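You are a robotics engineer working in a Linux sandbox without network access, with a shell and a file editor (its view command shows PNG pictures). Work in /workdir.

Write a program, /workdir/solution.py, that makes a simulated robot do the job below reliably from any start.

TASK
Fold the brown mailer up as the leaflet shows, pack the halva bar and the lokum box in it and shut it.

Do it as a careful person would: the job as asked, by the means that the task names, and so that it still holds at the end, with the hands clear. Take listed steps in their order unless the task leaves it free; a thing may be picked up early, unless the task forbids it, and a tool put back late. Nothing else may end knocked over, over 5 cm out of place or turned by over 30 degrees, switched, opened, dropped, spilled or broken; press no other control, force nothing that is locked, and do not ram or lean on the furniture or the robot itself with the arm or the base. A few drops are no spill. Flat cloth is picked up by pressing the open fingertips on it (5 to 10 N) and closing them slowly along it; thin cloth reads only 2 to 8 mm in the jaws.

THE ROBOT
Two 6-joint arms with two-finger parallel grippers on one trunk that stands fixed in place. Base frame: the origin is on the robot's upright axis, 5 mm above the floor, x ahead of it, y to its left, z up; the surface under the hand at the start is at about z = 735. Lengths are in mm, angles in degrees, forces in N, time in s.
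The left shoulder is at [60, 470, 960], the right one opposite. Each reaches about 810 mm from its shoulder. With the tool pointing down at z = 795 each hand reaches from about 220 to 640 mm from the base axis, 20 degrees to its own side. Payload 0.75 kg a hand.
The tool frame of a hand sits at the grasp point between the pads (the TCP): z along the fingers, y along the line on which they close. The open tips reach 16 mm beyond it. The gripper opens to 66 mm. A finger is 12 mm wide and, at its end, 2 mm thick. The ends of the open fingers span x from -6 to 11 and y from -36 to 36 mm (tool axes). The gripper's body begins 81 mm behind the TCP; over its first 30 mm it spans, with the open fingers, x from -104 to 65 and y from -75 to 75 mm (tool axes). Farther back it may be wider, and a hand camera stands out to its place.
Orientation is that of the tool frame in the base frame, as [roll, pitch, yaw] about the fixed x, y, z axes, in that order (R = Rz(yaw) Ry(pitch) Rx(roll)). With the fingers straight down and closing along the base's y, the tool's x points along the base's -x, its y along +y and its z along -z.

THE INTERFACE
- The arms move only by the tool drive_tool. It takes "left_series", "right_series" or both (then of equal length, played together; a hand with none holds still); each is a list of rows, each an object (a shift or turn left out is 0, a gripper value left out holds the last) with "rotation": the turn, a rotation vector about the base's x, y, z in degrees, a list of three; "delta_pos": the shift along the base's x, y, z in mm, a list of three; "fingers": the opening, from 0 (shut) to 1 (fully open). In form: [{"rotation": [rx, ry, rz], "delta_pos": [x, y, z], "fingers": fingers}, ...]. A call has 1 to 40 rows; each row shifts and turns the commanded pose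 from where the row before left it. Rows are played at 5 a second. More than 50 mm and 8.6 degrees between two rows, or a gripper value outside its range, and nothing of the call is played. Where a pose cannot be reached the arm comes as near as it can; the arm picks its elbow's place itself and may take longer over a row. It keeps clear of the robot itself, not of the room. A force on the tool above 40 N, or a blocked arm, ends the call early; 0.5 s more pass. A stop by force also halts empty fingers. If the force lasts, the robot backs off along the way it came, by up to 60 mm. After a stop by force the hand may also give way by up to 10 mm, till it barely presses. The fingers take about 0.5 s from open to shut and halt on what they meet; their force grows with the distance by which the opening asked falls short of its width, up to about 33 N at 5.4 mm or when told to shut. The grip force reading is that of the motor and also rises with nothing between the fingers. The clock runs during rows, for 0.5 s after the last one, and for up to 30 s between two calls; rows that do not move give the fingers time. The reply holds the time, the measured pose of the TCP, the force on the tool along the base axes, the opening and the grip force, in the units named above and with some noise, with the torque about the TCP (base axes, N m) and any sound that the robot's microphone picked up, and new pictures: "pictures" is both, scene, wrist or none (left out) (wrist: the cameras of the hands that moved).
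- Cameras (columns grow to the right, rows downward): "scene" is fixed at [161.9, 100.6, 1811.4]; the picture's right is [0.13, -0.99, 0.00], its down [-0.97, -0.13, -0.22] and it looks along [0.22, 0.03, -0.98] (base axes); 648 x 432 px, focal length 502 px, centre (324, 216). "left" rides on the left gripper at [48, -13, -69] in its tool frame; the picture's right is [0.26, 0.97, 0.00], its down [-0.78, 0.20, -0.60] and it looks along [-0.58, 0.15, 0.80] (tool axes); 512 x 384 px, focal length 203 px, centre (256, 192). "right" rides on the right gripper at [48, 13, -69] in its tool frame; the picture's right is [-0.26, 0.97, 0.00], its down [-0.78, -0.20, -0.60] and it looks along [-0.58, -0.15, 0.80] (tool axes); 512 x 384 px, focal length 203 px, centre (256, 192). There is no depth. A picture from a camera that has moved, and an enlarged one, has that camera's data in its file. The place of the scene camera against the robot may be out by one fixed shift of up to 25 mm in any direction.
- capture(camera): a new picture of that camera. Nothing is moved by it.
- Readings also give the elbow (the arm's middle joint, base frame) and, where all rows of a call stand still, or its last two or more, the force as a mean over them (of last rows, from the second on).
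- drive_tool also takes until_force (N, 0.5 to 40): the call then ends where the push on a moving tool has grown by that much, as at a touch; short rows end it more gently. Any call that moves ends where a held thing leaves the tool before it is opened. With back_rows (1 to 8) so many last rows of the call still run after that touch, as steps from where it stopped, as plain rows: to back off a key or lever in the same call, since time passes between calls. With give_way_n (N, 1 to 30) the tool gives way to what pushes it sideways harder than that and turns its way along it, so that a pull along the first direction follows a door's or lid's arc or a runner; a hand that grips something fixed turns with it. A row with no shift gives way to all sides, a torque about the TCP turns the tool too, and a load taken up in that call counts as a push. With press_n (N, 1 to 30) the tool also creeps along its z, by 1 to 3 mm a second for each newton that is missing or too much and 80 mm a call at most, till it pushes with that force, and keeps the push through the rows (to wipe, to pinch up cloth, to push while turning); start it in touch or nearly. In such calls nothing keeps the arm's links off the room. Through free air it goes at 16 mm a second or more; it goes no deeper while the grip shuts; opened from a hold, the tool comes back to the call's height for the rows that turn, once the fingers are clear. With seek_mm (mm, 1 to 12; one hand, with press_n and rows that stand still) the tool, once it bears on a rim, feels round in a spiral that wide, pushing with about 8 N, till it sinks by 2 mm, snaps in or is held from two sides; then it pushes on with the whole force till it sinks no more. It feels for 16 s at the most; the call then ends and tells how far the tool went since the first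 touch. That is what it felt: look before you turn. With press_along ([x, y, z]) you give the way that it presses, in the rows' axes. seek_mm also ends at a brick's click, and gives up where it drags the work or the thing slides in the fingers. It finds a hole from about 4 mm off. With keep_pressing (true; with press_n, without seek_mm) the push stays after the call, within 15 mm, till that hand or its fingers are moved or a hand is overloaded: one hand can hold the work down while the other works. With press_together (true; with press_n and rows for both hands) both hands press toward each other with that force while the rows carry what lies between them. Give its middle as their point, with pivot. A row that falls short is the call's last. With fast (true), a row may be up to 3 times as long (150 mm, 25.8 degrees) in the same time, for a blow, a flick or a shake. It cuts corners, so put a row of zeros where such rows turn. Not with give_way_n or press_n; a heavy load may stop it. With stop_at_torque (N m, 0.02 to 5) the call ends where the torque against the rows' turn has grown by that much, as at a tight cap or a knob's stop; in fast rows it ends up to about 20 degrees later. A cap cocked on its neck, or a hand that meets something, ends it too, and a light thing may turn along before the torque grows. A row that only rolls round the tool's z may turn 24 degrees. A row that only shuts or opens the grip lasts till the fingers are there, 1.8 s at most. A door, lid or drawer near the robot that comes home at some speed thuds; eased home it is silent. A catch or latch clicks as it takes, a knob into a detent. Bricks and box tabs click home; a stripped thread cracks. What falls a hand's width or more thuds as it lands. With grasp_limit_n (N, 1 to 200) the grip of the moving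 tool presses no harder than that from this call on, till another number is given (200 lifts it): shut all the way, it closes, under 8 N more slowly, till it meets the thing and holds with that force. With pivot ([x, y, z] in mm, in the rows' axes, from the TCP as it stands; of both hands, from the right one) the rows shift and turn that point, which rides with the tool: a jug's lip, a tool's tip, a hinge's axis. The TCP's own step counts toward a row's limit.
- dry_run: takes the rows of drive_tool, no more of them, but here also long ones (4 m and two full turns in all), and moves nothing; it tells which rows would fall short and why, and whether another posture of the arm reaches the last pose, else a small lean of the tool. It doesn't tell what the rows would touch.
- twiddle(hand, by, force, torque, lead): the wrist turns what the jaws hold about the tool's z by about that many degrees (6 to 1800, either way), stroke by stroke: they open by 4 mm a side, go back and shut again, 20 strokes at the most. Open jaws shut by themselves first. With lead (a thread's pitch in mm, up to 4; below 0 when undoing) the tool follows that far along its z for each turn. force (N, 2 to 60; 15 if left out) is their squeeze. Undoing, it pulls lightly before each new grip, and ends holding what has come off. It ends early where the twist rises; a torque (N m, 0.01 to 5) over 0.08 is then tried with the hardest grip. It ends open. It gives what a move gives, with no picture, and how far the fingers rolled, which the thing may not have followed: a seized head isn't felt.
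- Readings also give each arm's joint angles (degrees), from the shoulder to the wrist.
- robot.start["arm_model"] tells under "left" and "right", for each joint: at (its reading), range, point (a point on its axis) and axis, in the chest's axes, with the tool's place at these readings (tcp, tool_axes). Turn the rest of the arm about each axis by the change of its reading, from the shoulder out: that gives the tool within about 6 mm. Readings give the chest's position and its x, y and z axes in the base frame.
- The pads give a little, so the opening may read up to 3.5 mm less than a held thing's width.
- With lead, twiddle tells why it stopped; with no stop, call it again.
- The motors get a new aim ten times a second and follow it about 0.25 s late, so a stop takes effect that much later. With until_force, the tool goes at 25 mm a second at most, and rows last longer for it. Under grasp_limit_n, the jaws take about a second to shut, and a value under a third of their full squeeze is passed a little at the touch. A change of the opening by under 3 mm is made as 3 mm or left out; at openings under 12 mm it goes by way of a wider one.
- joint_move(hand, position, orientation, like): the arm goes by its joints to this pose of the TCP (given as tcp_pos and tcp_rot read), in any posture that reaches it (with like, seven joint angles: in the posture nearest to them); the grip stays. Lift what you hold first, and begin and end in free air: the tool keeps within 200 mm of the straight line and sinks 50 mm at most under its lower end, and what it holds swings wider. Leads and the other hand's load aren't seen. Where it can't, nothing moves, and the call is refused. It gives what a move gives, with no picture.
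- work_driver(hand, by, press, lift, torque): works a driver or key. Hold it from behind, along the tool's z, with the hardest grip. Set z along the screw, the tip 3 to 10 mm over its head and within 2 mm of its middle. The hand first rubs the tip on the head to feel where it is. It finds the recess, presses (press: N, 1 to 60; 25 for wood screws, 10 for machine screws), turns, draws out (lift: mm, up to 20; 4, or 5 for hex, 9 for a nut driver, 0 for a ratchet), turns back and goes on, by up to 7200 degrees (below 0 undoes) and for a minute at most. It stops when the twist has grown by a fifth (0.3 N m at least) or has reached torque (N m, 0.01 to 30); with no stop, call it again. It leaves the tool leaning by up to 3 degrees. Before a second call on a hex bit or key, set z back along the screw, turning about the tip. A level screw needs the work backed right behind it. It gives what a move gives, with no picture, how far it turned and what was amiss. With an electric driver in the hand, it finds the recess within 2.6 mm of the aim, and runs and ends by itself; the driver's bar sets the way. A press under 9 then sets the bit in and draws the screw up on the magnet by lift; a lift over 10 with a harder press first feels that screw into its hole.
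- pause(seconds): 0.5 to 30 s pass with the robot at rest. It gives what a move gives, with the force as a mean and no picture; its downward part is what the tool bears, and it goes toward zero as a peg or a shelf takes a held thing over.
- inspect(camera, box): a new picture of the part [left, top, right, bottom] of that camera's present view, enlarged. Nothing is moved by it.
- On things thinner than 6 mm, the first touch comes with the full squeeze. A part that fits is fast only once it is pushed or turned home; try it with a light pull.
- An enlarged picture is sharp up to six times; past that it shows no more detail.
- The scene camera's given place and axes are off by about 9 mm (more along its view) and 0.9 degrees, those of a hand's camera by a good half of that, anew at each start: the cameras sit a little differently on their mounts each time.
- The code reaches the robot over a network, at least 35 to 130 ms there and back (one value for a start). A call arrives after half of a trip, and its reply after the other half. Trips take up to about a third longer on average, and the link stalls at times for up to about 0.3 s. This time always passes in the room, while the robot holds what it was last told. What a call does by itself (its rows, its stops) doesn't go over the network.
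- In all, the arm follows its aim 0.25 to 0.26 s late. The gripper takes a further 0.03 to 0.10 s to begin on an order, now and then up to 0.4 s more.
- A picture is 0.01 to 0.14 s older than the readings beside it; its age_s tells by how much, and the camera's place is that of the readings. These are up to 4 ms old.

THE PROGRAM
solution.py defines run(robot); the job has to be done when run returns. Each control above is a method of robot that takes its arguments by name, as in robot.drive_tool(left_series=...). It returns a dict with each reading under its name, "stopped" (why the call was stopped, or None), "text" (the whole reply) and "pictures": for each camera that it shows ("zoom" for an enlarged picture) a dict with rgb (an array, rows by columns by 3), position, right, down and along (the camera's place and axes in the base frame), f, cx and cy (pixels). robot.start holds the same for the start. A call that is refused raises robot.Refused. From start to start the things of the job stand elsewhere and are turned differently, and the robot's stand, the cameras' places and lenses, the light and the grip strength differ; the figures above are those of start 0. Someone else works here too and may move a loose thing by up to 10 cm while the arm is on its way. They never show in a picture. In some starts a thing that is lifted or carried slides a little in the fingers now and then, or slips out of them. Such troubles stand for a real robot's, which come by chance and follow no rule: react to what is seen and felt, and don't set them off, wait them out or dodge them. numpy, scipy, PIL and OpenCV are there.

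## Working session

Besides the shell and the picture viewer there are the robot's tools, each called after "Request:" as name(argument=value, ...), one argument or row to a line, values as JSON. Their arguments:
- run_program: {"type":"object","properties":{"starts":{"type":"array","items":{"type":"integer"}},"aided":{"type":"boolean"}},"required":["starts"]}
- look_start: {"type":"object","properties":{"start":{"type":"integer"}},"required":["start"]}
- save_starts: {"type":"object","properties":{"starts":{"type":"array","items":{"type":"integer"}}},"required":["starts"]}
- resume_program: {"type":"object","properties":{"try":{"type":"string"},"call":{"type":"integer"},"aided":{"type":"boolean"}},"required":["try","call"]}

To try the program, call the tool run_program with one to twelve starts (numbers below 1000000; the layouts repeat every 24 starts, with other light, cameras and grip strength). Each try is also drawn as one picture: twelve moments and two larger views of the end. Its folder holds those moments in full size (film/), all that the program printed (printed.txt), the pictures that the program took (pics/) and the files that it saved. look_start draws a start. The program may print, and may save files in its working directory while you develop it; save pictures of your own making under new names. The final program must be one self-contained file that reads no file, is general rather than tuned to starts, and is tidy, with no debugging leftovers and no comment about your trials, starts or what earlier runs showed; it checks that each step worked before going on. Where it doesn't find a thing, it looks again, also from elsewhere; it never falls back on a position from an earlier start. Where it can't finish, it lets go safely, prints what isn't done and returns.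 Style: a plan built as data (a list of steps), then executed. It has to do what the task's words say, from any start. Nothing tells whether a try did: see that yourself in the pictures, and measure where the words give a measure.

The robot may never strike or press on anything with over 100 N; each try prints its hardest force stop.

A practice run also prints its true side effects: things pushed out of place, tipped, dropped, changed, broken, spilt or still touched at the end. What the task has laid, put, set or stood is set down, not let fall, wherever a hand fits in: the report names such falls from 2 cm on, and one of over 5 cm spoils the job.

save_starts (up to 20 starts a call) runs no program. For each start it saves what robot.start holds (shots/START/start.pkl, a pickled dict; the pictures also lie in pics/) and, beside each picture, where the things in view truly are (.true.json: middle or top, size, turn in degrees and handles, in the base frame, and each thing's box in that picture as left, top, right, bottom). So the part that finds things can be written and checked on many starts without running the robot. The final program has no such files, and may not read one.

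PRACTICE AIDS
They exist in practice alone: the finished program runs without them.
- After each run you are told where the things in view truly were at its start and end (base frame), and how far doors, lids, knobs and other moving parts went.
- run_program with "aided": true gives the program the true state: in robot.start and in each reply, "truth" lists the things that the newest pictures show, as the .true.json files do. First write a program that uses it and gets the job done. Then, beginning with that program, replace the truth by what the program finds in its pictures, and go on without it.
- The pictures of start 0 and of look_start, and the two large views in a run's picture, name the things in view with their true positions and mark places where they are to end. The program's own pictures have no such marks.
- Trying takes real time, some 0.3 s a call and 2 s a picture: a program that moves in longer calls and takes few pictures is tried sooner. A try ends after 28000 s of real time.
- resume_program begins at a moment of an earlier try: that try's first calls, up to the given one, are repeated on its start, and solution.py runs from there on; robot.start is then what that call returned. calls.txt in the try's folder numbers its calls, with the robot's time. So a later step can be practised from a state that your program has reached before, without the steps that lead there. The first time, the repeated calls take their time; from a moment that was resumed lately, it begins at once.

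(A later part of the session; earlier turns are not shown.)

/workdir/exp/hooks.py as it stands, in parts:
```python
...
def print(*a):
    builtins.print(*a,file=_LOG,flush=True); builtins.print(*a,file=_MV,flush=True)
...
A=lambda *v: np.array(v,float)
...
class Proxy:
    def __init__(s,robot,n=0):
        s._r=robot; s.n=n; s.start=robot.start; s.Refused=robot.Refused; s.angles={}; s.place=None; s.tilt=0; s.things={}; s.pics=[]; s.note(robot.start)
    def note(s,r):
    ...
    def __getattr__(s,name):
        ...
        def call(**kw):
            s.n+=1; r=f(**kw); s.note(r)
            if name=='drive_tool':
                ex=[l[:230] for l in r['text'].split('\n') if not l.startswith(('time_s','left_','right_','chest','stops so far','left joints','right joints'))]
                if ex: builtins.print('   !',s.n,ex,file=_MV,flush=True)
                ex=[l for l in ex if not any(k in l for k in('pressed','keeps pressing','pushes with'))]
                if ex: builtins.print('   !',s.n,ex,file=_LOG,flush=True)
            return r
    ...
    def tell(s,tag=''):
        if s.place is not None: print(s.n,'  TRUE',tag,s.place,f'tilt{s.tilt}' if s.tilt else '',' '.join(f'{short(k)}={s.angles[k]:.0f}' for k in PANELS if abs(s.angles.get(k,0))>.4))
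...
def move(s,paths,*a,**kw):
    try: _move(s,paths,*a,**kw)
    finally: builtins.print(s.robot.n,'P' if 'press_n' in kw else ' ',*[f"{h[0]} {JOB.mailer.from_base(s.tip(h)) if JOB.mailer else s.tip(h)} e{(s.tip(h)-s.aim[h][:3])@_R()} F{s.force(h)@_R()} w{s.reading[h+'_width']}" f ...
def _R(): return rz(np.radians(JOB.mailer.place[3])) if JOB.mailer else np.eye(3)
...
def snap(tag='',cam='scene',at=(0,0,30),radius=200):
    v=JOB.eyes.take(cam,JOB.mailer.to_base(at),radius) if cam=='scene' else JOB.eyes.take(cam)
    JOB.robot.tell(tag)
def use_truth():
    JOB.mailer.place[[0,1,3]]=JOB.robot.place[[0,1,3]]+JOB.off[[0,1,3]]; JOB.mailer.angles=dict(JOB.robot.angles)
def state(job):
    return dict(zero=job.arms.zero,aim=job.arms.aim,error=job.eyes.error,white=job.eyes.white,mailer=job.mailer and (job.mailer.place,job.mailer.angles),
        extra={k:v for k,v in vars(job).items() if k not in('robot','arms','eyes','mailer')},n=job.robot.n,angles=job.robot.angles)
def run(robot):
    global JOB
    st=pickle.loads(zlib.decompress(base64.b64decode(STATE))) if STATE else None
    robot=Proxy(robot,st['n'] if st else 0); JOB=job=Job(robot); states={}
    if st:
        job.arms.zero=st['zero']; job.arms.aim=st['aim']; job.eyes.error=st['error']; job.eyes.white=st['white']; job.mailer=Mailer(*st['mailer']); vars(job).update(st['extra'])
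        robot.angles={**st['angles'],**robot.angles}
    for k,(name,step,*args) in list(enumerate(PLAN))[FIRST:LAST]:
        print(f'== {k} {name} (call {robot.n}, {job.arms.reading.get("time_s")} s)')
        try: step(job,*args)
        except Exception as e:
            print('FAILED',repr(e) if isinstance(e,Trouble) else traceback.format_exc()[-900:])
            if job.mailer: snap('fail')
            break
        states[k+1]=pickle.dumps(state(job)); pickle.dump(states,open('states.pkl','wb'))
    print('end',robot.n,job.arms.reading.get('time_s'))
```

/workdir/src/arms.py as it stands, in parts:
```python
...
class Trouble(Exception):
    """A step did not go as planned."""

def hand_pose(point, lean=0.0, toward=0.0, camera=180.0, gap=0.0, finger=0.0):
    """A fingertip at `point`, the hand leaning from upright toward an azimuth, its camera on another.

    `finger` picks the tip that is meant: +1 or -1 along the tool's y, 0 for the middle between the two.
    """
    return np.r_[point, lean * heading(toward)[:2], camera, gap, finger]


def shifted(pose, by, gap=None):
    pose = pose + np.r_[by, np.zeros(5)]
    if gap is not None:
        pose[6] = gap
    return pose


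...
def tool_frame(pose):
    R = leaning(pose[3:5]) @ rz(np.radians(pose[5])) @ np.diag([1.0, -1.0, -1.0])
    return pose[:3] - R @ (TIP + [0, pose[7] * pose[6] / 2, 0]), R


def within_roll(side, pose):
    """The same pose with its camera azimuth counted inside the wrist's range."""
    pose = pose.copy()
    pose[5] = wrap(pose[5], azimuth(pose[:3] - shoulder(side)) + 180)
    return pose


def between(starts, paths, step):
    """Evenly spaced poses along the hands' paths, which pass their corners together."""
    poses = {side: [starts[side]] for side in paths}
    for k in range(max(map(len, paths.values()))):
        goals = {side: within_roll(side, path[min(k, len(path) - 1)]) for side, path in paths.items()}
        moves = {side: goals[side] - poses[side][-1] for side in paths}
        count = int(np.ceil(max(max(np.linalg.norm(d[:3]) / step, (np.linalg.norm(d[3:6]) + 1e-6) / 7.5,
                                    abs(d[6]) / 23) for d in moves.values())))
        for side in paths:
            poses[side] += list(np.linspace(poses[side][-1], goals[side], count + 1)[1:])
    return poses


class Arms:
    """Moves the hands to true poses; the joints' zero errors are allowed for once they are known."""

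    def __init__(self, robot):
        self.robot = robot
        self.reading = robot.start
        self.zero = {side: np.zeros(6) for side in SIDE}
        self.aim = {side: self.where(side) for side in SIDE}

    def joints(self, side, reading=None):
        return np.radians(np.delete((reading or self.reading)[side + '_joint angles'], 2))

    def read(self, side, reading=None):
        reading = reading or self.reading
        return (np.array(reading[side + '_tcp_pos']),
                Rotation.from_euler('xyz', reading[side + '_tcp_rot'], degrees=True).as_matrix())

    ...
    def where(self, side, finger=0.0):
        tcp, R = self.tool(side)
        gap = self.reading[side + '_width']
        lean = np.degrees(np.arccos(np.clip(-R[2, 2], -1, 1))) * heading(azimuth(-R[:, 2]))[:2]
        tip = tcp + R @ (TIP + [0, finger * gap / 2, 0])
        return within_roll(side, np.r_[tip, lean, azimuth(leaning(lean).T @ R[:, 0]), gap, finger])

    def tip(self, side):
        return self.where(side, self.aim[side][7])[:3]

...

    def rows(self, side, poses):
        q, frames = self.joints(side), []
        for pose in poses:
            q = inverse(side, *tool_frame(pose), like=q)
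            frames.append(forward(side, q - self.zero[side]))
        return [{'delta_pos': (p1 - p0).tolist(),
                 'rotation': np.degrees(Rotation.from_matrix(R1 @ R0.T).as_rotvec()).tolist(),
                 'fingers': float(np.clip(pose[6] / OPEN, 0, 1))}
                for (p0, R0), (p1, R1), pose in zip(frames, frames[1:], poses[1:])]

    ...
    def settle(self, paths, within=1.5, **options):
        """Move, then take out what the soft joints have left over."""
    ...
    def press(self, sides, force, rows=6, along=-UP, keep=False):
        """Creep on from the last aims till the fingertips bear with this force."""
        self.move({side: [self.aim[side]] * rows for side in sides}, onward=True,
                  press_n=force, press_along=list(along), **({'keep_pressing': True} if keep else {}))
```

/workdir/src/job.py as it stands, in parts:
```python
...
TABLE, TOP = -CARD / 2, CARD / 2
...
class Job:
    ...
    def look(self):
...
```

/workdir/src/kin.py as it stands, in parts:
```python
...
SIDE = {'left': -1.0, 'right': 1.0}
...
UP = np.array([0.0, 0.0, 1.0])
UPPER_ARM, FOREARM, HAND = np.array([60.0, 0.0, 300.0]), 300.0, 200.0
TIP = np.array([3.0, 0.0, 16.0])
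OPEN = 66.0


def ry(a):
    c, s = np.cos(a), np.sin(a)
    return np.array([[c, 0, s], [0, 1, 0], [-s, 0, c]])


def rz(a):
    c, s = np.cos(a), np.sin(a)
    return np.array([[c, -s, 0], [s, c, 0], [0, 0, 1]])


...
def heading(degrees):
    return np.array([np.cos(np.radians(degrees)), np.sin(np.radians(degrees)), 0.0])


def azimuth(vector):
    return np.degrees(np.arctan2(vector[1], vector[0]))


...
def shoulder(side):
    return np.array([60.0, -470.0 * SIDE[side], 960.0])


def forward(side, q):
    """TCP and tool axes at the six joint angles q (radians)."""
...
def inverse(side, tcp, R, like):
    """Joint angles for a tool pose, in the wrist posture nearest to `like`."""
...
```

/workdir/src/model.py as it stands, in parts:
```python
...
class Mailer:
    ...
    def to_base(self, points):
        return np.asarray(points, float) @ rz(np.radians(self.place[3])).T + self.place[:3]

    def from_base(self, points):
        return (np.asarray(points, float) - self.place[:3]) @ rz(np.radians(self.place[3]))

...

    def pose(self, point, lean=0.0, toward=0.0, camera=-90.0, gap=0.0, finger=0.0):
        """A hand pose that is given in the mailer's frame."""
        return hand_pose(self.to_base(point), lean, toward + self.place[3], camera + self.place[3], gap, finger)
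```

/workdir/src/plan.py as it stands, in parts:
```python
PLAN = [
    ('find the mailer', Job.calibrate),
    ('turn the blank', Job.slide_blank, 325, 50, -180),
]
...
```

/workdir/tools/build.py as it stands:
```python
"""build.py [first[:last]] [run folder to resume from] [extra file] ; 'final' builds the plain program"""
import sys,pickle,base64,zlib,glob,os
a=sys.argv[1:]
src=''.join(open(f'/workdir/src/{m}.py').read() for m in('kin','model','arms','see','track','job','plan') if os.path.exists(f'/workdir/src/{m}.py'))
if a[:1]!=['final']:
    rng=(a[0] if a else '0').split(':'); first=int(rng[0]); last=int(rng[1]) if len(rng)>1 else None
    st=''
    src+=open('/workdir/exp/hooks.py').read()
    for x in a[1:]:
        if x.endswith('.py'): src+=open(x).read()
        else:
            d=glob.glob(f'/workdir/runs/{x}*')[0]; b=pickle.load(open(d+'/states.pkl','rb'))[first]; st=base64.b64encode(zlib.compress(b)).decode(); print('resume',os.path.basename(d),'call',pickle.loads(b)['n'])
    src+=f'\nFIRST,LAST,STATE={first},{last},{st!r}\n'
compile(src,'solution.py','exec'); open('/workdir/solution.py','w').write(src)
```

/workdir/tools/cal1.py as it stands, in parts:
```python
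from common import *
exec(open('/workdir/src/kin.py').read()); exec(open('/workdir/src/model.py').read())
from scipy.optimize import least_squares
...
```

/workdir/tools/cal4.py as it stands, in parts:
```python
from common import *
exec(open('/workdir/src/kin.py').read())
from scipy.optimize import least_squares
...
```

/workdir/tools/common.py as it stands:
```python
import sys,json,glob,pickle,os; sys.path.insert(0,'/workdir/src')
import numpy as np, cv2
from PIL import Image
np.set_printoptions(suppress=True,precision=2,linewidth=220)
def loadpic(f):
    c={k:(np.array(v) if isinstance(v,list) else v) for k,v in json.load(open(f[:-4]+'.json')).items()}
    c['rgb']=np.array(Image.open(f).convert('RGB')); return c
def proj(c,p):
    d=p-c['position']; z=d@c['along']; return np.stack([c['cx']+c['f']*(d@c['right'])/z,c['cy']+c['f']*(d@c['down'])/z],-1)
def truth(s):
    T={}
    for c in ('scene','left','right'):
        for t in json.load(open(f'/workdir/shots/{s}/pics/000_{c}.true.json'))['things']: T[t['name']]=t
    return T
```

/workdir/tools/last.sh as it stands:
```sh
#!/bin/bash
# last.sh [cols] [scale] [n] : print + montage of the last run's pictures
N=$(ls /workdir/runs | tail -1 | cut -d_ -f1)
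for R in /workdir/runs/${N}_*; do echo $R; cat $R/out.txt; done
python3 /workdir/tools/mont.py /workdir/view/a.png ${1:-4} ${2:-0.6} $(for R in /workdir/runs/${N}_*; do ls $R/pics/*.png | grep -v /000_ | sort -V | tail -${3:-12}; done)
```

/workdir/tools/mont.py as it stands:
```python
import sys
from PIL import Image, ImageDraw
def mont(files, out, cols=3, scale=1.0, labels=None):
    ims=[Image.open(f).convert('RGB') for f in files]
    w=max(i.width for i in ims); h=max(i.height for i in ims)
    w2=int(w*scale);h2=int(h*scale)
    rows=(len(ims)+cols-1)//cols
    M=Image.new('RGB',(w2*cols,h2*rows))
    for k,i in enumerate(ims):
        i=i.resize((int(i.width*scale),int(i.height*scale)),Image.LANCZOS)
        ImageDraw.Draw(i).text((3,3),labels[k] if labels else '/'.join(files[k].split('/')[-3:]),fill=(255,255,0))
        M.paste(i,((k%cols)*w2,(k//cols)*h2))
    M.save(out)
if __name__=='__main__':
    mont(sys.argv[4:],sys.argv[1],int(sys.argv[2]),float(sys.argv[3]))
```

View /workdir/view/a.png

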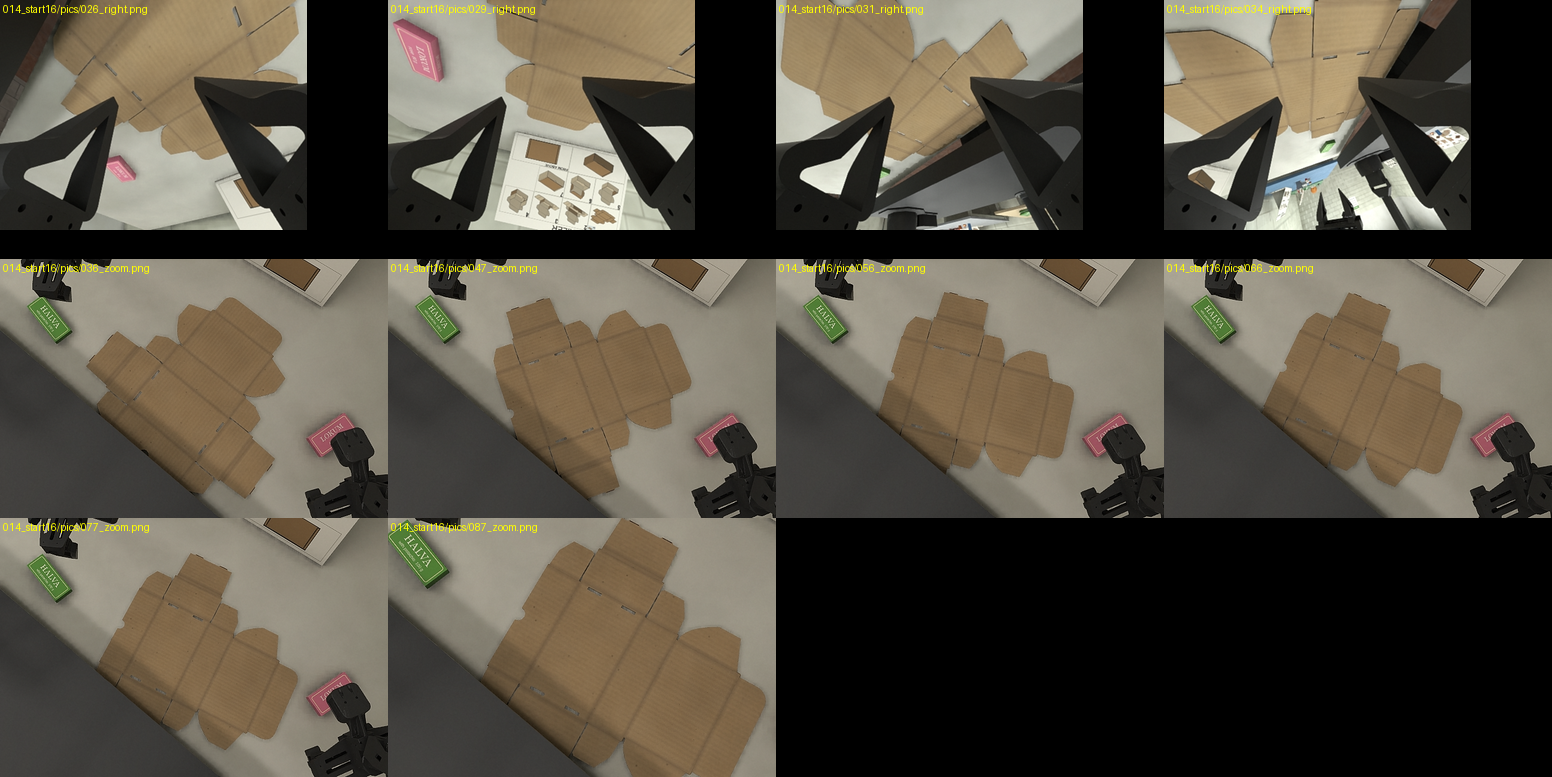

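```bash
cd /workdir && python3 - <<'EOF'
s=open('tools/build.py').read()
s=s.replace("b=pickle.load(open(d+'/states.pkl','rb'))[first];","S=pickle.load(open(d+'/states.pkl','rb')); b=S[max(k for k in S if k<=first)];")
open('tools/build.py','w').write(s)
s=open('exp/hooks.py').read()
s=s.replace("            if name=='drive_tool':\n","            if name=='drive_tool':\n                s.log.append((s.n,kw,{k:v for k,v in r.items() if k not in('pictures','truth')}))\n").replace("s.pics=[];","s.pics=[]; s.log=[];")
s=s.replace("    print('end',","    pickle.dump(robot.log,open('log.pkl','wb'))\n    print('end',")
open('exp/hooks.py','w').write(s)
EOF
cat > exp/x.py <<'EOF'
def scoop(job):
    job.look(); arms,m=job.arms,job.mailer; job.robot.tell(); print(m.place)
    P=lambda x,y,z:hand_pose(A(330+x,215+y,m.place[2]+TABLE+z))
    arms.settle({'left':[P(0,0,40),P(0,0,6)]})
    for d in [(0,0,3),(0,0,0),(0,0,-3),(0,0,-3),(0,0,-3),(0,0,-6),(0,0,-8),(0,0,-8),(6,0,-8),(12,0,-8),(12,0,-8),(0,0,-8),(0,5,-8),(0,0,-8),(0,0,-4),(0,0,0),(0,0,4),(0,0,10),(0,0,30)]:
        arms.move({'left':P(*d)},onward=True); print(d,arms.tip('left')-P(0,0,0)[:3],arms.force('left'),arms.reading['left_ft_torque'])
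    hold=m.pose((0,30,TOP+8),20,90,0)
    arms.settle({'right':[shifted(hold,60*UP),hold]}); arms.press(['right'],15,keep=True)
    for lean,force in ((58,4),(58,14)):
        P=lambda y,z:m.pose((-30,y,z),lean,-90,0,OPEN,1)
        arms.settle({'left':[P(-145,50),P(-145,6)]}); arms.press(['left'],force,rows=8); snap('down','left'); print(m.from_base(arms.tip('left')),arms.force('left'))
        arms.move({'left':P(-100,6)},step=3,onward=True,press_n=force,press_along=[0,0,-1]); snap('in','left'); print(m.from_base(arms.tip('left')),arms.force('left'))
        arms.move({'left':shifted(arms.where('left',1),(force+12)*UP)},step=5); snap('up','left'); print(m.from_base(arms.tip('left')),arms.force('left'))
        arms.move({'left':P(-165,20)})
PLAN.append(('scoop',scoop))
EOF
python3 tools/build.py 2 014 exp/x.py; tail -2 runs/014_start16/calls.txt
```

```text
resume 014_start16 call 29
69 109.6 s drive_tool
70 109.8 s inspect
```

Request:
resume_program(
  try="014_start16",
  call=70,
  aided=true,
)

```text
start 16: the program ran to its end; ended at 123 s after 16 calls; force stops 1, the hardest at 40 N; side effects: none; picture: runs/015_start16/film.png
truly, at the start (base frame, mm): brown mailer middle [293.0, -2.0, 738.0], turned -90.0 degrees; halva bar middle [266.0, 358.0, 745.0], turned -101.0 degrees; brown mailer inside top [297.0, -2.0, 739.0], turned -90.0 degrees; lokum box middle [466.0, -291.0, 746.0], turned -17.0 degrees; brown mailer right back ear middle [382.0, -123.0, 738.0], turned to 0.0 degrees (shut 90.0, open 0.0); brown mailer right outer wall middle [293.0, -131.0, 738.0], turned to -0.0 degrees (shut 90.0, open 0.0); brown mailer right wall top middle [294.0, -165.0, 738.0], turned to 0.0 degrees (shut 90.0, open 0.0); brown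 mailer right inner wall middle [294.0, -199.0, 738.0], turned to 0.0 degrees (shut 90.0, open 0.0); brown mailer back wall middle [382.0, -2.0, 738.0], turned to -0.0 degrees (shut 90.0, open 0.0); brown mailer right front ear middle [205.0, -124.0, 738.0], turned to -0.0 degrees (shut 90.0, open 0.0); brown mailer right lid wing middle [472.0, -111.0, 738.0], turned to 0.0 degrees (shut 90.0, open 0.0); brown mailer lid middle [470.0, -2.0, 738.0], turned to -0.0 degrees (shut 90.0, open 0.0); brown mailer front wall middle [204.0, -3.0, 738.0], turned to 0.0 degrees (shut 90.0, open 0.0); brown mailer left back ear middle [380.0, 119.0, 738.0], turned to 0.0 degrees (shut 90.0, open 0.0); brown mailer left outer wall middle [292.0, 127.0, 738.0], turned to -0.0 degrees (shut 90.0, open 0.0); brown mailer left wall top middle [292.0, 160.0, 738.0], turned to 0.0 degrees (shut 90.0, open 0.0)
truly, at the end (base frame, mm): brown mailer middle [319.0, 50.0, 738.0], turned -170.0 degrees; halva bar middle [266.0, 358.0, 745.0], turned -101.0 degrees; brown mailer inside top [320.0, 46.0, 739.0], turned -170.0 degrees; lokum box middle [466.0, -291.0, 746.0], turned -17.0 degrees; brown mailer front wall middle [303.0, 138.0, 738.0], turned to 0.0 degrees (shut 90.0, open 0.0); brown mailer left front ear middle [422.0, 159.0, 738.0], turned to 0.0 degrees (shut 90.0, open 0.0); brown mailer left outer wall middle [446.0, 74.0, 738.0], turned to -0.0 degrees (shut 90.0, open 0.0); brown mailer right front ear middle [184.0, 115.0, 738.0], turned to 0.0 degrees (shut 90.0, open 0.0); brown mailer left wall top middle [479.0, 80.0, 738.0], turned to 0.0 degrees (shut 90.0, open 0.0); brown mailer tuck flap middle [366.0, -207.0, 738.0], turned to 0.0 degrees (shut 90.0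, open 0.0); brown mailer left inner wall middle [512.0, 86.0, 738.0], turned to 0.0 degrees (shut 90.0, open 0.0); brown mailer right outer wall middle [192.0, 27.0, 738.0], turned to -0.0 degrees (shut 90.0, open 0.0); brown mailer lid middle [351.0, -124.0, 738.0], turned to 0.0 degrees (shut 90.0, open 0.0); brown mailer back wall middle [335.0, -38.0, 738.0], turned to -0.0 degrees (shut 90.0, open 0.0); brown mailer left back ear middle [454.0, -15.0, 738.0], turned to 0.1 degrees (shut 90.0, open 0.0); brown mailer right lid wing middle [243.0, -145.0, 738.0], turned to 0.1 degrees (shut 90.0, open 0.0)
truly, parts that move: brown mailer right back ear turns from 90 (shut) to 0 (open) degrees: 0 at the start, 0 to 0.1 on the way, 0.1 at the end; brown mailer right outer wall turns from 90 (shut) to 0 (open) degrees: -0 at the start, -0 to -0 on the way, -0 at the end; brown mailer right wall top turns from 90 (shut) to 0 (open) degrees: 0 at the start, 0 to 0 on the way, 0 at the end; brown mailer right inner wall turns from 90 (shut) to 0 (open) degrees: 0 at the start, 0 to 0 on the way, -0 at the end; brown mailer back wall turns from 90 (shut) to 0 (open) degrees: -0 at the start, -0 to -0 on the way, -0 at the end; brown mailer right front ear turns from 90 (shut) to 0 (open) degrees: -0 at the start, -0 to -0 on the way, 0 at the end; brown mailer right lid wing turns from 90 (shut) to 0 (open) degrees: 0 at the start, 0 to 0.1 on the way, 0.1 at the end; brown mailer lid turns from 90 (shut) to 0 (open) degrees: -0 at the start, -0 to -0 on the way, 0 at the end
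```

```bash
cd /workdir && tools/last.sh 3 0.7 6
```

```text
/workdir/runs/015_start16
== 2 scoop (call 30, 109.8 s)
31   TRUE  [ 319.   50.  738. -170.]  
[ 315.2   49.9  740.  -169.5]
(0, 0, 3) [-0.  -0.3  2.9] [-4.4  5.9  3.7] [0.08, 0.05, 0.09]
(0, 0, 0) [ 0.3 -0.3  0. ] [-4.   6.1  4.4] [0.05, 0.06, 0.14]
(0, 0, -3) [ 0.3 -0.2 -0. ] [-6.1  6.9 11.3] [0.09, 0.11, 0.17]
(0, 0, -3) [ 0.4 -0.2 -0. ] [-5.   7.3 10.1] [0.08, 0.05, 0.11]
(0, 0, -3) [ 0.4 -0.3 -0. ] [-5.8  6.8 10.9] [0.1, 0.06, 0.11]
(0, 0, -6) [ 0.5 -0.2 -0.1] [-9.   9.9 20.3] [0.18, 0.19, 0.13]
(0, 0, -8) [ 0.5 -0.2 -0.1] [-10.3  10.6  23.9] [0.22, 0.19, 0.13]
(0, 0, -8) [ 0.5 -0.2 -0.1] [-9.1 10.7 22.9] [0.24, 0.17, 0.12]
(6, 0, -8) [ 0.7 -0.1 -0. ] [-15.8  15.3  29.1] [0.05, -0.05, 0.18]
   ! 44 ['stopped in row 1 (left hand): the force on the tool passed its limit at 40 N (the readings are from after the stop); the commanded pose is now the measured one']
FAILED Trouble('the left arm stopped: stopped in row 1 (left hand): the force on the tool passed its limit at 40 N (the readings are from after the stop); the commanded pose is now the measured one')
45   TRUE fail [ 319.   50.  738. -170.]  
end 45 123.2
```

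View /workdir/view/a.png

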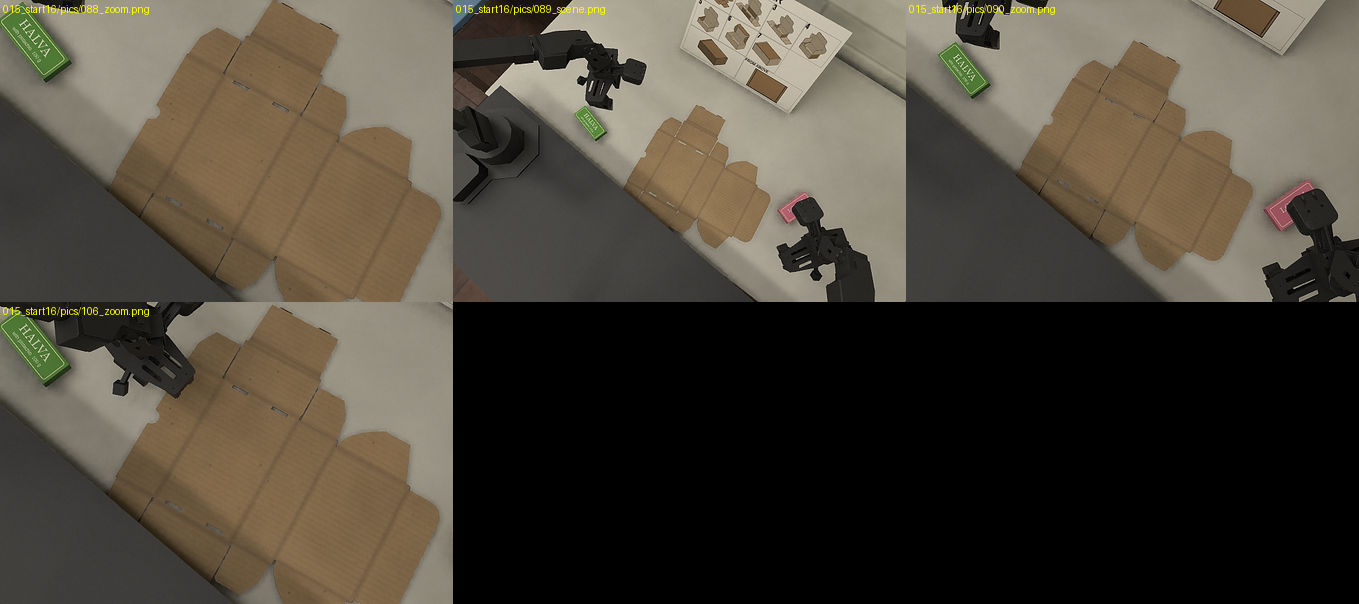

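```bash
cd /workdir && cat > tools/stiff.py <<'EOF'
from common import *
for m in('kin','model','arms'): exec(open(f'/workdir/src/{m}.py').read())
def jac(h,q):
    p,R=forward(h,q); J=np.zeros((6,6))
    for j in range(6):
        p2,R2=forward(h,q+1e-5*np.eye(6)[j]); J[:3,j]=(p2-p)/1e-5/1000; J[3:,j]=Rotation.from_matrix(R2@R.T).as_rotvec()/1e-5
    return J
X=[];Y=[]
for run in sys.argv[1:]:
  L=pickle.load(open(glob.glob(f'runs/{run}*')[0]+'/log.pkl','rb'))
  for (n0,_,r0),(n,kw,r) in zip(L,L[1:]):
    for h in SIDE:
        if h+'_series' not in kw or 'press_n' in kw or r['stopped']: continue
        dp=sum(np.array(x['delta_pos']) for x in kw[h+'_series']); dr=sum(np.array(x['rotation']) for x in kw[h+'_series'])
        if np.linalg.norm(dp)>30: continue
        g=lambda r:(np.array(r[h+'_tcp_pos']),Rotation.from_euler('xyz',r[h+'_tcp_rot'],degrees=True),jac(h,np.radians(np.delete(r[h+'_joint angles'],2))),np.r_[r[h+'_ft_force'],r[h+'_ft_torque']])
        p0,R0,J0,w0=g(r0); p,R,J,w=g(r)
        dq=np.linalg.solve(J,np.r_[(dp-(p-p0))/1000,np.radians(dr)-(R*R0.inv()).as_rotvec()]); dt=-(J.T@w-J0.T@w0)
        X.append(dq);Y.append(dt); print(n,np.degrees(dq),dt,-J.T@w)
X=np.array(X);Y=np.array(Y); print((X*Y).sum(0)/(X*X).sum(0),(Y*Y).sum(0)/(X*Y).sum(0))
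EOF
python3 tools/stiff.py 015
python3 - <<'EOF'
s=open('/workdir/exp/x.py').read().split('\n'); del s[2:6]; open('/workdir/exp/x.py','w').write('\n'.join(s))
EOF
python3 tools/build.py 2 014 exp/x.py
```

```text
33 [-0.08 -0.18 -0.62  0.38  0.22 -0.95] [ 0.01 -1.24 -2.8  -0.14 -1.27 -0.12] [ 0.16 -0.61 -2.87 -0.05 -1.53 -0.05]
34 [-0.12 -0.35  0.36  0.18 -0.23 -0.5 ] [ 0.12 -0.15 -0.18  0.05  0.01 -0.01] [ 0.29 -0.77 -3.05  0.   -1.52 -0.06]
35 [ 0.01  0.15  0.    0.02 -0.3  -0.02] [ 0.29  0.57  0.42  0.04 -0.03 -0.02] [ 0.58 -0.2  -2.63  0.05 -1.55 -0.09]
36 [ 0.06  0.02 -0.01 -0.08  0.06  0.11] [ 0.21  0.29  0.19 -0.01  0.04 -0.05] [ 0.78  0.09 -2.44  0.04 -1.51 -0.14]
37 [ 0.01  0.47 -0.03 -0.   -0.44  0.01] [-0.29  2.12  0.27 -0.11 -0.45 -0.03] [ 0.49  2.22 -2.17 -0.07 -1.96 -0.16]
38 [ 0.01 -0.01  0.02 -0.   -0.01  0.01] [ 0.34 -0.3   0.06  0.19  0.14  0.06] [ 0.83  1.92 -2.11  0.12 -1.83 -0.11]
39 [-0.01 -0.01  0.02 -0.   -0.01 -0.01] [-0.35  0.24  0.02 -0.1  -0.05  0.  ] [ 0.48  2.15 -2.09  0.02 -1.88 -0.11]
40 [-0.01  0.48 -0.08  0.12 -0.33 -0.02] [ 0.05  2.48 -0.43 -0.02 -1.02 -0.01] [ 0.53  4.63 -2.51 -0.01 -2.9  -0.12]
41 [ 0.    0.31 -0.01 -0.   -0.3   0.  ] [-0.14  1.04 -0.01 -0.02 -0.3   0.  ] [ 0.38  5.67 -2.52 -0.03 -3.2  -0.12]
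42 [-0.  0.  0. -0. -0. -0.] [ 0.33 -0.21  0.17  0.13  0.14  0.01] [ 0.71  5.46 -2.35  0.1  -3.05 -0.11]
43 [-0.58  0.26 -0.54 -0.04 -0.28 -0.33] [-0.41  0.95 -2.16 -0.22 -1.34 -0.07] [ 0.31  6.41 -4.51 -0.12 -4.4  -0.18]
[ 37.73 226.23 201.41 -10.66  62.36   6.35] [ 181.11  272.01  262.31 -230.91  378.86   11.25]
resume 014_start16 call 29
```

Request:
resume_program(
  try="014_start16",
  call=70,
  aided=true,
)

```text
start 16: the program ran to its end; ended at 142 s after 25 calls; force stops 0; side effects: sweet box is still touched; picture: runs/016_start16/film.png
truly, at the start (base frame, mm): brown mailer middle [293.0, -2.0, 738.0], turned -90.0 degrees; halva bar middle [266.0, 358.0, 745.0], turned -101.0 degrees; brown mailer inside top [297.0, -2.0, 739.0], turned -90.0 degrees; lokum box middle [466.0, -291.0, 746.0], turned -17.0 degrees; brown mailer right back ear middle [382.0, -123.0, 738.0], turned to 0.0 degrees (shut 90.0, open 0.0); brown mailer right outer wall middle [293.0, -131.0, 738.0], turned to -0.0 degrees (shut 90.0, open 0.0); brown mailer right wall top middle [294.0, -165.0, 738.0], turned to 0.0 degrees (shut 90.0, open 0.0); brown mailer right inner wall middle [294.0, -199.0, 738.0], turned to 0.0 degrees (shut 90.0, open 0.0); brown mailer back wall middle [382.0, -2.0, 738.0], turned to -0.0 degrees (shut 90.0, open 0.0); brown mailer right front ear middle [205.0, -124.0, 738.0], turned to -0.0 degrees (shut 90.0, open 0.0); brown mailer right lid wing middle [472.0, -111.0, 738.0], turned to 0.0 degrees (shut 90.0, open 0.0); brown mailer lid middle [470.0, -2.0, 738.0], turned to -0.0 degrees (shut 90.0, open 0.0); brown mailer front wall middle [204.0, -3.0, 738.0], turned to 0.0 degrees (shut 90.0, open 0.0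); brown mailer left back ear middle [380.0, 119.0, 738.0], turned to 0.0 degrees (shut 90.0, open 0.0); brown mailer left outer wall middle [292.0, 127.0, 738.0], turned to -0.0 degrees (shut 90.0, open 0.0); brown mailer left wall top middle [292.0, 160.0, 738.0], turned to 0.0 degrees (shut 90.0, open 0.0)
truly, at the end (base frame, mm): brown mailer middle [330.0, 50.0, 738.0], turned -174.0 degrees; halva bar middle [266.0, 358.0, 745.0], turned -101.0 degrees; brown mailer inside top [331.0, 46.0, 739.0], turned -174.0 degrees; lokum box middle [466.0, -291.0, 746.0], turned -17.0 degrees; brown mailer back wall middle [340.0, -39.0, 738.0], turned to 0.0 degrees (shut 90.0, open 0.0); brown mailer front wall middle [321.0, 139.0, 738.0], turned to 0.0 degrees (shut 90.0, open 0.0); brown mailer left outer wall middle [458.0, 63.0, 738.0], turned to 0.0 degrees (shut 90.0, open 0.0); brown mailer left back ear middle [460.0, -25.0, 738.0], turned to 0.1 degrees (shut 90.0, open 0.0); brown mailer right outer wall middle [202.0, 36.0, 738.0], turned to 0.1 degrees (shut 90.0, open 0.0); brown mailer right back ear middle [219.0, -51.0, 738.0], turned to 0.1 degrees (shut 90.0, open 0.0); brown mailer lid middle [349.0, -127.0, 738.0], turned to -0.0 degrees (shut 90.0, open 0.0); brown mailer right front ear middle [200.0, 125.0, 738.0], turned to 0.0 degrees (shut 90.0, open 0.0); brown mailer left front ear middle [441.0, 150.0, 738.0], turned to 0.0 degrees (shut 90.0, open 0.0); brown mailer left wall top middle [492.0, 67.0, 738.0], turned to 0.0 degrees (shut 90.0, open 0.0); brown mailer left lid wing middle [458.0, -116.0, 738.0], turned to 0.1 degrees (shut 90.0, open 0.0); brown mailer right lid wing middle [240.0, -139.0, 738.0], turned to 0.1 degrees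 (shut 90.0, open 0.0)
truly, parts that move: brown mailer right back ear turns from 90 (shut) to 0 (open) degrees: 0 at the start, 0 to 0.1 on the way, 0.1 at the end; brown mailer right outer wall turns from 90 (shut) to 0 (open) degrees: -0 at the start, -0 to 0.1 on the way, 0.1 at the end; brown mailer right wall top turns from 90 (shut) to 0 (open) degrees: 0 at the start, 0 to 0 on the way, -0 at the end; brown mailer right inner wall turns from 90 (shut) to 0 (open) degrees: 0 at the start, 0 to 0 on the way, 0 at the end; brown mailer back wall turns from 90 (shut) to 0 (open) degrees: -0 at the start, -0 to -0 on the way, 0 at the end; brown mailer right front ear turns from 90 (shut) to 0 (open) degrees: -0 at the start, -0 to -0 on the way, 0 at the end; brown mailer right lid wing turns from 90 (shut) to 0 (open) degrees: 0 at the start, 0 to 0.1 on the way, 0.1 at the end; brown mailer lid turns from 90 (shut) to 0 (open) degrees: -0 at the start, -0 to -0 on the way, -0 at the end
```

```bash
cd /workdir && tools/last.sh 3 0.7 6
```

```text
/workdir/runs/016_start16
== 2 scoop (call 30, 109.8 s)
31   TRUE  [ 319.   50.  738. -170.]  
[ 315.2   49.9  740.  -169.5]
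38   TRUE down [ 322.   58.  738. -170.]  
[ -29.3 -145.4    1. ] [-4.   3.3  2.8]
40   TRUE in [ 326.   54.  738. -171.]  
[ -38.2 -119.2    2.5] [-7.7 21.7 10.6]
42   TRUE up [ 327.   54.  738. -172.]  front=1
[ -27.6 -105.7   16.5] [-2.7  1.2 -5.7]
49   TRUE down [ 327.   55.  738. -172.]  front=1
[ -30.2 -145.5    0.6] [-4.9  7.7 16.5]
51   TRUE in [ 330.   50.  738. -174.]  
[ -45.4 -113.6    0.9] [-4.4 19.5 17.3]
53   TRUE up [ 330.   49.  738. -174.]  front=8
[ -39.6 -113.5   10. ] [  5.9   8.  -10.2]
end 54 142.0
```

View /workdir/view/a.png

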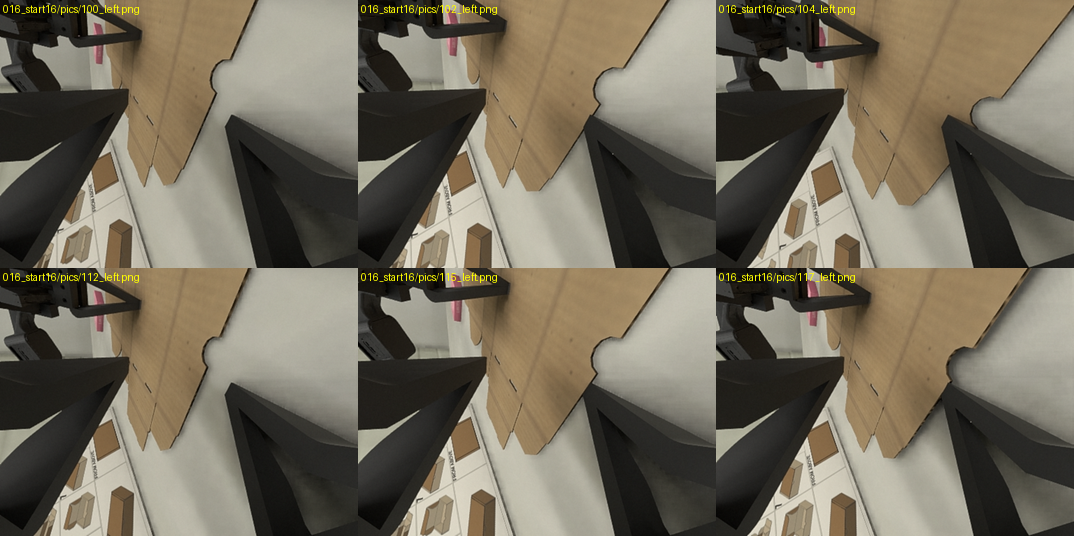

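```bash
cd /workdir
python3 - <<'EOF'
s=open('/workdir/src/arms.py').read()
s=s.replace('''def hand_pose(point, lean=0.0, toward=0.0, camera=180.0, gap=0.0, finger=0.0):''','''def hand_pose(point, lean=0.0, toward=0.0, camera=180.0, gap=0.0, finger=0.0, force=(0, 0, 0)):''')
s=s.replace('''0 for the middle between the two.
    """
    return np.r_[point, lean * heading(toward)[:2], camera, gap, finger]''','''0 for the middle between the two.
    `force` is what that tip is to exert; the soft joints are commanded that much farther.
    """
    return np.r_[point, lean * heading(toward)[:2], camera, gap, finger, force]''')
s=s.replace('''def shifted(pose, by, gap=None):
    pose = pose + np.r_[by, np.zeros(5)]
    if gap is not None:
        pose[6] = gap
    return pose
''','''def shifted(pose, by=(0, 0, 0), gap=None, force=(0, 0, 0)):
    return np.r_[pose[:3] + by, pose[3:6], pose[6] if gap is None else gap, pose[7], force]
''')
a=s.index('def between'); b=s.index('class Arms')
s=s[:a]+'''def between(starts, paths, step):
    """Evenly spaced poses along the hands' paths, which pass their corners together, and the first leg's rows."""
    poses, counts = {side: [starts[side]] for side in paths}, []
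    for k in range(max(map(len, paths.values()))):
        goals = {side: within_roll(side, path[min(k, len(path) - 1)]) for side, path in paths.items()}
        legs = [goals[side] - poses[side][-1] for side in paths]
        counts.append(1 + int(max(max(np.linalg.norm(leg[:3]) / step, np.linalg.norm(leg[3:6]) / 6.5,
                                      abs(leg[6]) / 23, np.linalg.norm(leg[8:]) / 4) for leg in legs)))
        for side in paths:
            poses[side] += list(np.linspace(poses[side][-1], goals[side], counts[-1] + 1)[1:])
    return poses, counts[0]


'''+s[b:]
s=s.replace("        self.aim = {side: self.where(side) for side in SIDE}\n","        self.aim = {side: self.where(side) for side in SIDE}\n        self.command = {side: self.joints(side) for side in SIDE}\n")
s=s.replace("R[:, 0]), gap, finger])","R[:, 0]), gap, finger, 0, 0, 0])")
a=s.index('    def rows(self')
s=s[:a]+'''    def commands(self, side, poses):
        """The joint commands that bring the hand to these poses under their forces."""
        q, found = self.joints(side), []
        for pose in poses:
            q = inverse(side, *tool_frame(pose), like=q)
            found.append(q - self.zero[side] + joint_loads(side, q, pose[:3], pose[8:]) / STIFFNESS)
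        return np.array(found)

    def move(self, paths, step=35.0, start='free', **options):
        """Lead the hands through their poses.

        'free' starts from where an unloaded hand is. 'onward' goes on from the last command, whatever the hand
        bears. 'firm' starts from where the hand is and keeps up the push that it has there.
        """
        paths = {side: np.atleast_2d(path) for side, path in paths.items()}
        starts = {side: self.aim[side] if start == 'onward'
                  else shifted(self.where(side, path[0][7]), gap=self.aim[side][6]) for side, path in paths.items()}
        poses, first_leg = between(starts, paths, step)
        rows = {}
        for side in paths:
            commands = self.commands(side, poses[side])
            if start != 'free':
                fading = np.clip(1 - np.arange(len(commands)) / first_leg, 0, 1)[:, None]
                commands += (self.command[side] - commands[0]) * (1 if start == 'firm' else fading)
            frames = [forward(side, q) for q in commands]
            rows[side] = [(p1 - p0, np.degrees(Rotation.from_matrix(R1 @ R0.T).as_rotvec()), pose[6] / OPEN)
                          for (p0, R0), (p1, R1), pose in zip(frames, frames[1:], poses[side][1:])]
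            self.aim[side], self.command[side] = poses[side][-1], commands[-1]
        self.play(rows, **options)

    def play(self, rows, **options):
        series = {side: [] for side in rows}
        for together in zip(*rows.values()):
            parts = 1 + int(max(max(np.linalg.norm(row[0]) / 49, np.linalg.norm(row[1]) / 8.5) for row in together))
            for side, (shift, rotation, fingers) in zip(rows, together):
                series[side] += parts * [{'delta_pos': (shift / parts).tolist(),
                                          'rotation': (rotation / parts).tolist(),
                                          'fingers': float(np.clip(fingers, 0, 1))}]
        for first in range(0, max(map(len, series.values())), 40):
            self.reading = self.robot.drive_tool(
                **{side + '_series': series[side][first:first + 40] for side in rows}, **options)
            if self.reading['stopped']:
                raise Trouble(self.reading['stopped'])

    def settle(self, paths, within=1.5, **options):
        """Move through free air, then take out what the joints' friction has left over."""
        self.move(paths, **options)
        for _ in range(3):
            off = {side: self.aim[side] for side in paths
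                   if np.linalg.norm(self.tip(side) - self.aim[side][:3]) > within}
            if not off:
                break
            self.move(off)
'''
open('/workdir/src/arms.py','w').write(s)
s=open('/workdir/src/kin.py').read()
s=s.replace("OPEN = 66.0\n","OPEN = 66.0\nSTIFFNESS = 1000 * np.array([90.0, 250.0, 240.0, 26.0, 26.0, 15.0])  # N mm per radian\n")
s+='''

def joint_loads(side, q, point, force):
    """The joint torques (N mm) with which the hand exerts this force at this point."""
    s = SIDE[side]
    upper = rz(s * q[0]) @ ry(q[1])
    fore = upper @ ry(q[2])
    hand = fore @ rz(s * q[3]) @ ry(q[4])
    elbow = shoulder(side) + upper @ UPPER_ARM
    axes = np.array([s * UP, upper[:, 1], upper[:, 1], s * fore[:, 2], hand[:, 1], s * hand[:, 2]])
    pivots = np.array([shoulder(side)] * 2 + [elbow] + [elbow + fore[:, 2] * FOREARM] * 3)
    return (axes * np.cross(point - pivots, force)).sum(1)
'''
open('/workdir/src/kin.py','w').write(s)
s=open('/workdir/src/model.py').read()
a=s.index('    def pose(self')
s=s[:a]+'''    def pose(self, point, lean=0.0, toward=0.0, camera=-90.0, gap=0.0, finger=0.0, force=(0, 0, 0)):
        """A hand pose that is given in the mailer's frame."""
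        yaw = self.place[3]
        return hand_pose(self.to_base(point), lean, toward + yaw, camera + yaw, gap, finger,
                         rz(np.radians(yaw)) @ force)
'''
open('/workdir/src/model.py','w').write(s)
s=open('/workdir/exp/hooks.py').read()
s=s.replace("aim=job.arms.aim,","aim=job.arms.aim,command=job.arms.command,").replace("job.arms.aim=st['aim'];","job.arms.aim={h:np.r_[a,0,0,0][:11] for h,a in st['aim'].items()}; job.arms.command=st.get('command',job.arms.command);")
s=s.replace("def use_truth","def here(h,tag=''):\n    a=JOB.arms; w=a.where(h,a.aim[h][7]); print('    ',tag,h[0],JOB.mailer.from_base(w[:3]),'e',(w-a.aim[h])[:3]@_R(),(w-a.aim[h])[3:5]@_R()[:2,:2],'F',a.force(h)@_R(),'w',w[6])\ndef use_truth")
open('/workdir/exp/hooks.py','w').write(s)
EOF
cat > exp/x.py <<'EOF'
def lift(job):
    job.look(); arms,m=job.arms,job.mailer
    p=hand_pose(A(330,230,m.place[2]+TABLE)); az=azimuth(p[:3]-shoulder('left')); Rr=rz(np.radians(az))
    arms.settle({'left':[shifted(p,40*UP),shifted(p,4*UP)]})
    for f in [(0,0,-16),(0,6,-16),(0,-6,-16),(0,0,-16),(6,0,-16),(-6,0,-16),(0,0,-16),(0,0,0)]:
        arms.move({'left':[shifted(p,force=Rr@f)]*3},start='onward'); q=arms.joints('left')
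        print(f,(arms.tip('left')-p[:3])@Rr,arms.force('left')@Rr,np.degrees(arms.command['left']-q),joint_loads('left',q,p[:3],-arms.force('left'))/1000)
    arms.move({'left':shifted(p,40*UP)},start='onward')
    hold=m.pose((-30,50,TOP),10,90,0)
    arms.settle({'right':[shifted(hold,60*UP),shifted(hold,4*UP)]}); arms.move({'right':[hold,shifted(hold,force=-22*UP)]},start='onward'); here('right')
    def P(a,r,F,dz=0,fz=0):
        a=np.radians(a); u=A(0,-np.cos(a),np.sin(a))
        return m.pose(A(-30,-59,TABLE+.5+dz)+r*u,12,-90,0,40,1,-F*u+fz*UP)
    arms.settle({'left':[P(0,68,0,30),P(0,68,0,4)]})
    arms.move({'left':[P(0,68,0),P(0,68,0,0,-5)]},start='onward'); here('left')
    arms.move({'left':[P(0,61,4,0,-5),P(0,61,9,0,-3)]},start='onward'); here('left'); snap('edge','left')
    for aa in ((0,5,10),(20,30,40,50)):
        arms.move({'left':[P(a,61,9) for a in aa]},start='onward',step=6); here('left'); snap('up','left')
    here('right')
PLAN.append(('lift',lift))
EOF
python3 tools/build.py 2 014 exp/x.py
```

```text
resume 014_start16 call 29
```

Request:
resume_program(
  try="014_start16",
  call=70,
  aided=true,
)

```text
start 16: the program ran to its end; ended at 149 s after 31 calls; force stops 0; side effects: sweet box is still touched; sweet box front is still touched; picture: runs/017_start16/film.png
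truly, at the start (base frame, mm): brown mailer middle [293.0, -2.0, 738.0], turned -90.0 degrees; halva bar middle [266.0, 358.0, 745.0], turned -101.0 degrees; brown mailer inside top [297.0, -2.0, 739.0], turned -90.0 degrees; lokum box middle [466.0, -291.0, 746.0], turned -17.0 degrees; brown mailer right back ear middle [382.0, -123.0, 738.0], turned to 0.0 degrees (shut 90.0, open 0.0); brown mailer right outer wall middle [293.0, -131.0, 738.0], turned to -0.0 degrees (shut 90.0, open 0.0); brown mailer right wall top middle [294.0, -165.0, 738.0], turned to 0.0 degrees (shut 90.0, open 0.0); brown mailer right inner wall middle [294.0, -199.0, 738.0], turned to 0.0 degrees (shut 90.0, open 0.0); brown mailer back wall middle [382.0, -2.0, 738.0], turned to -0.0 degrees (shut 90.0, open 0.0); brown mailer right front ear middle [205.0, -124.0, 738.0], turned to -0.0 degrees (shut 90.0, open 0.0); brown mailer right lid wing middle [472.0, -111.0, 738.0], turned to 0.0 degrees (shut 90.0, open 0.0); brown mailer lid middle [470.0, -2.0, 738.0], turned to -0.0 degrees (shut 90.0, open 0.0); brown mailer front wall middle [204.0, -3.0, 738.0], turned to 0.0 degrees (shut 90.0, open 0.0); brown mailer left back ear middle [380.0, 119.0, 738.0], turned to 0.0 degrees (shut 90.0, open 0.0); brown mailer left outer wall middle [292.0, 127.0, 738.0], turned to -0.0 degrees (shut 90.0, open 0.0); brown mailer left wall top middle [292.0, 160.0, 738.0], turned to 0.0 degrees (shut 90.0, open 0.0)
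truly, at the end (base frame, mm): brown mailer middle [320.0, 46.0, 743.0], turned -170.0 degrees; halva bar middle [266.0, 358.0, 745.0], turned -101.0 degrees; brown mailer inside top [320.0, 42.0, 744.0], turned -170.0 degrees; lokum box middle [466.0, -291.0, 746.0], turned -17.0 degrees; brown mailer front wall middle [305.0, 133.0, 756.0], turned to 11.1 degrees (shut 90.0, open 0.0); brown mailer back wall middle [335.0, -42.0, 738.0], turned to 4.9 degrees (shut 90.0, open 0.0); brown mailer left front ear middle [424.0, 153.0, 756.0], turned to 0.0 degrees (shut 90.0, open 0.0); brown mailer left back ear middle [454.0, -19.0, 738.0], turned to 0.1 degrees (shut 90.0, open 0.0); brown mailer left outer wall middle [447.0, 69.0, 743.0], turned to 0.9 degrees (shut 90.0, open 0.0); brown mailer lid middle [350.0, -128.0, 738.0], turned to -0.0 degrees (shut 90.0, open 0.0); brown mailer left wall top middle [480.0, 74.0, 744.0], turned to 0.0 degrees (shut 90.0, open 0.0); brown mailer left lid wing middle [458.0, -110.0, 738.0], turned to 0.1 degrees (shut 90.0, open 0.0); brown mailer right back ear middle [216.0, -61.0, 738.0], turned to 0.1 degrees (shut 90.0, open 0.0); brown mailer right front ear middle [185.0, 111.0, 756.0], turned to 0.0 degrees (shut 90.0, open 0.0); brown mailer right outer wall middle [193.0, 24.0, 743.0], turned to 0.9 degrees (shut 90.0, open 0.0); brown mailer left inner wall middle [513.0, 80.0, 744.0], turned to 0.0 degrees (shut 90.0, open 0.0)
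truly, parts that move: brown mailer right back ear turns from 90 (shut) to 0 (open) degrees: 0 at the start, 0 to 0.1 on the way, 0.1 at the end; brown mailer right outer wall turns from 90 (shut) to 0 (open) degrees: -0 at the start, -0 to 0.9 on the way, 0.9 at the end; brown mailer right wall top turns from 90 (shut) to 0 (open) degrees: 0 at the start, 0 to 0 on the way, -0 at the end; brown mailer right inner wall turns from 90 (shut) to 0 (open) degrees: 0 at the start, 0 to 0 on the way, 0 at the end; brown mailer back wall turns from 90 (shut) to 0 (open) degrees: -0 at the start, -0 to 4.9 on the way, 4.9 at the end; brown mailer right front ear turns from 90 (shut) to 0 (open) degrees: -0 at the start, -0 to -0 on the way, 0 at the end; brown mailer right lid wing turns from 90 (shut) to 0 (open) degrees: 0 at the start, 0 to 0.1 on the way, 0.1 at the end; brown mailer lid turns from 90 (shut) to 0 (open) degrees: -0 at the start, -0 to -0 on the way, -0 at the end
```

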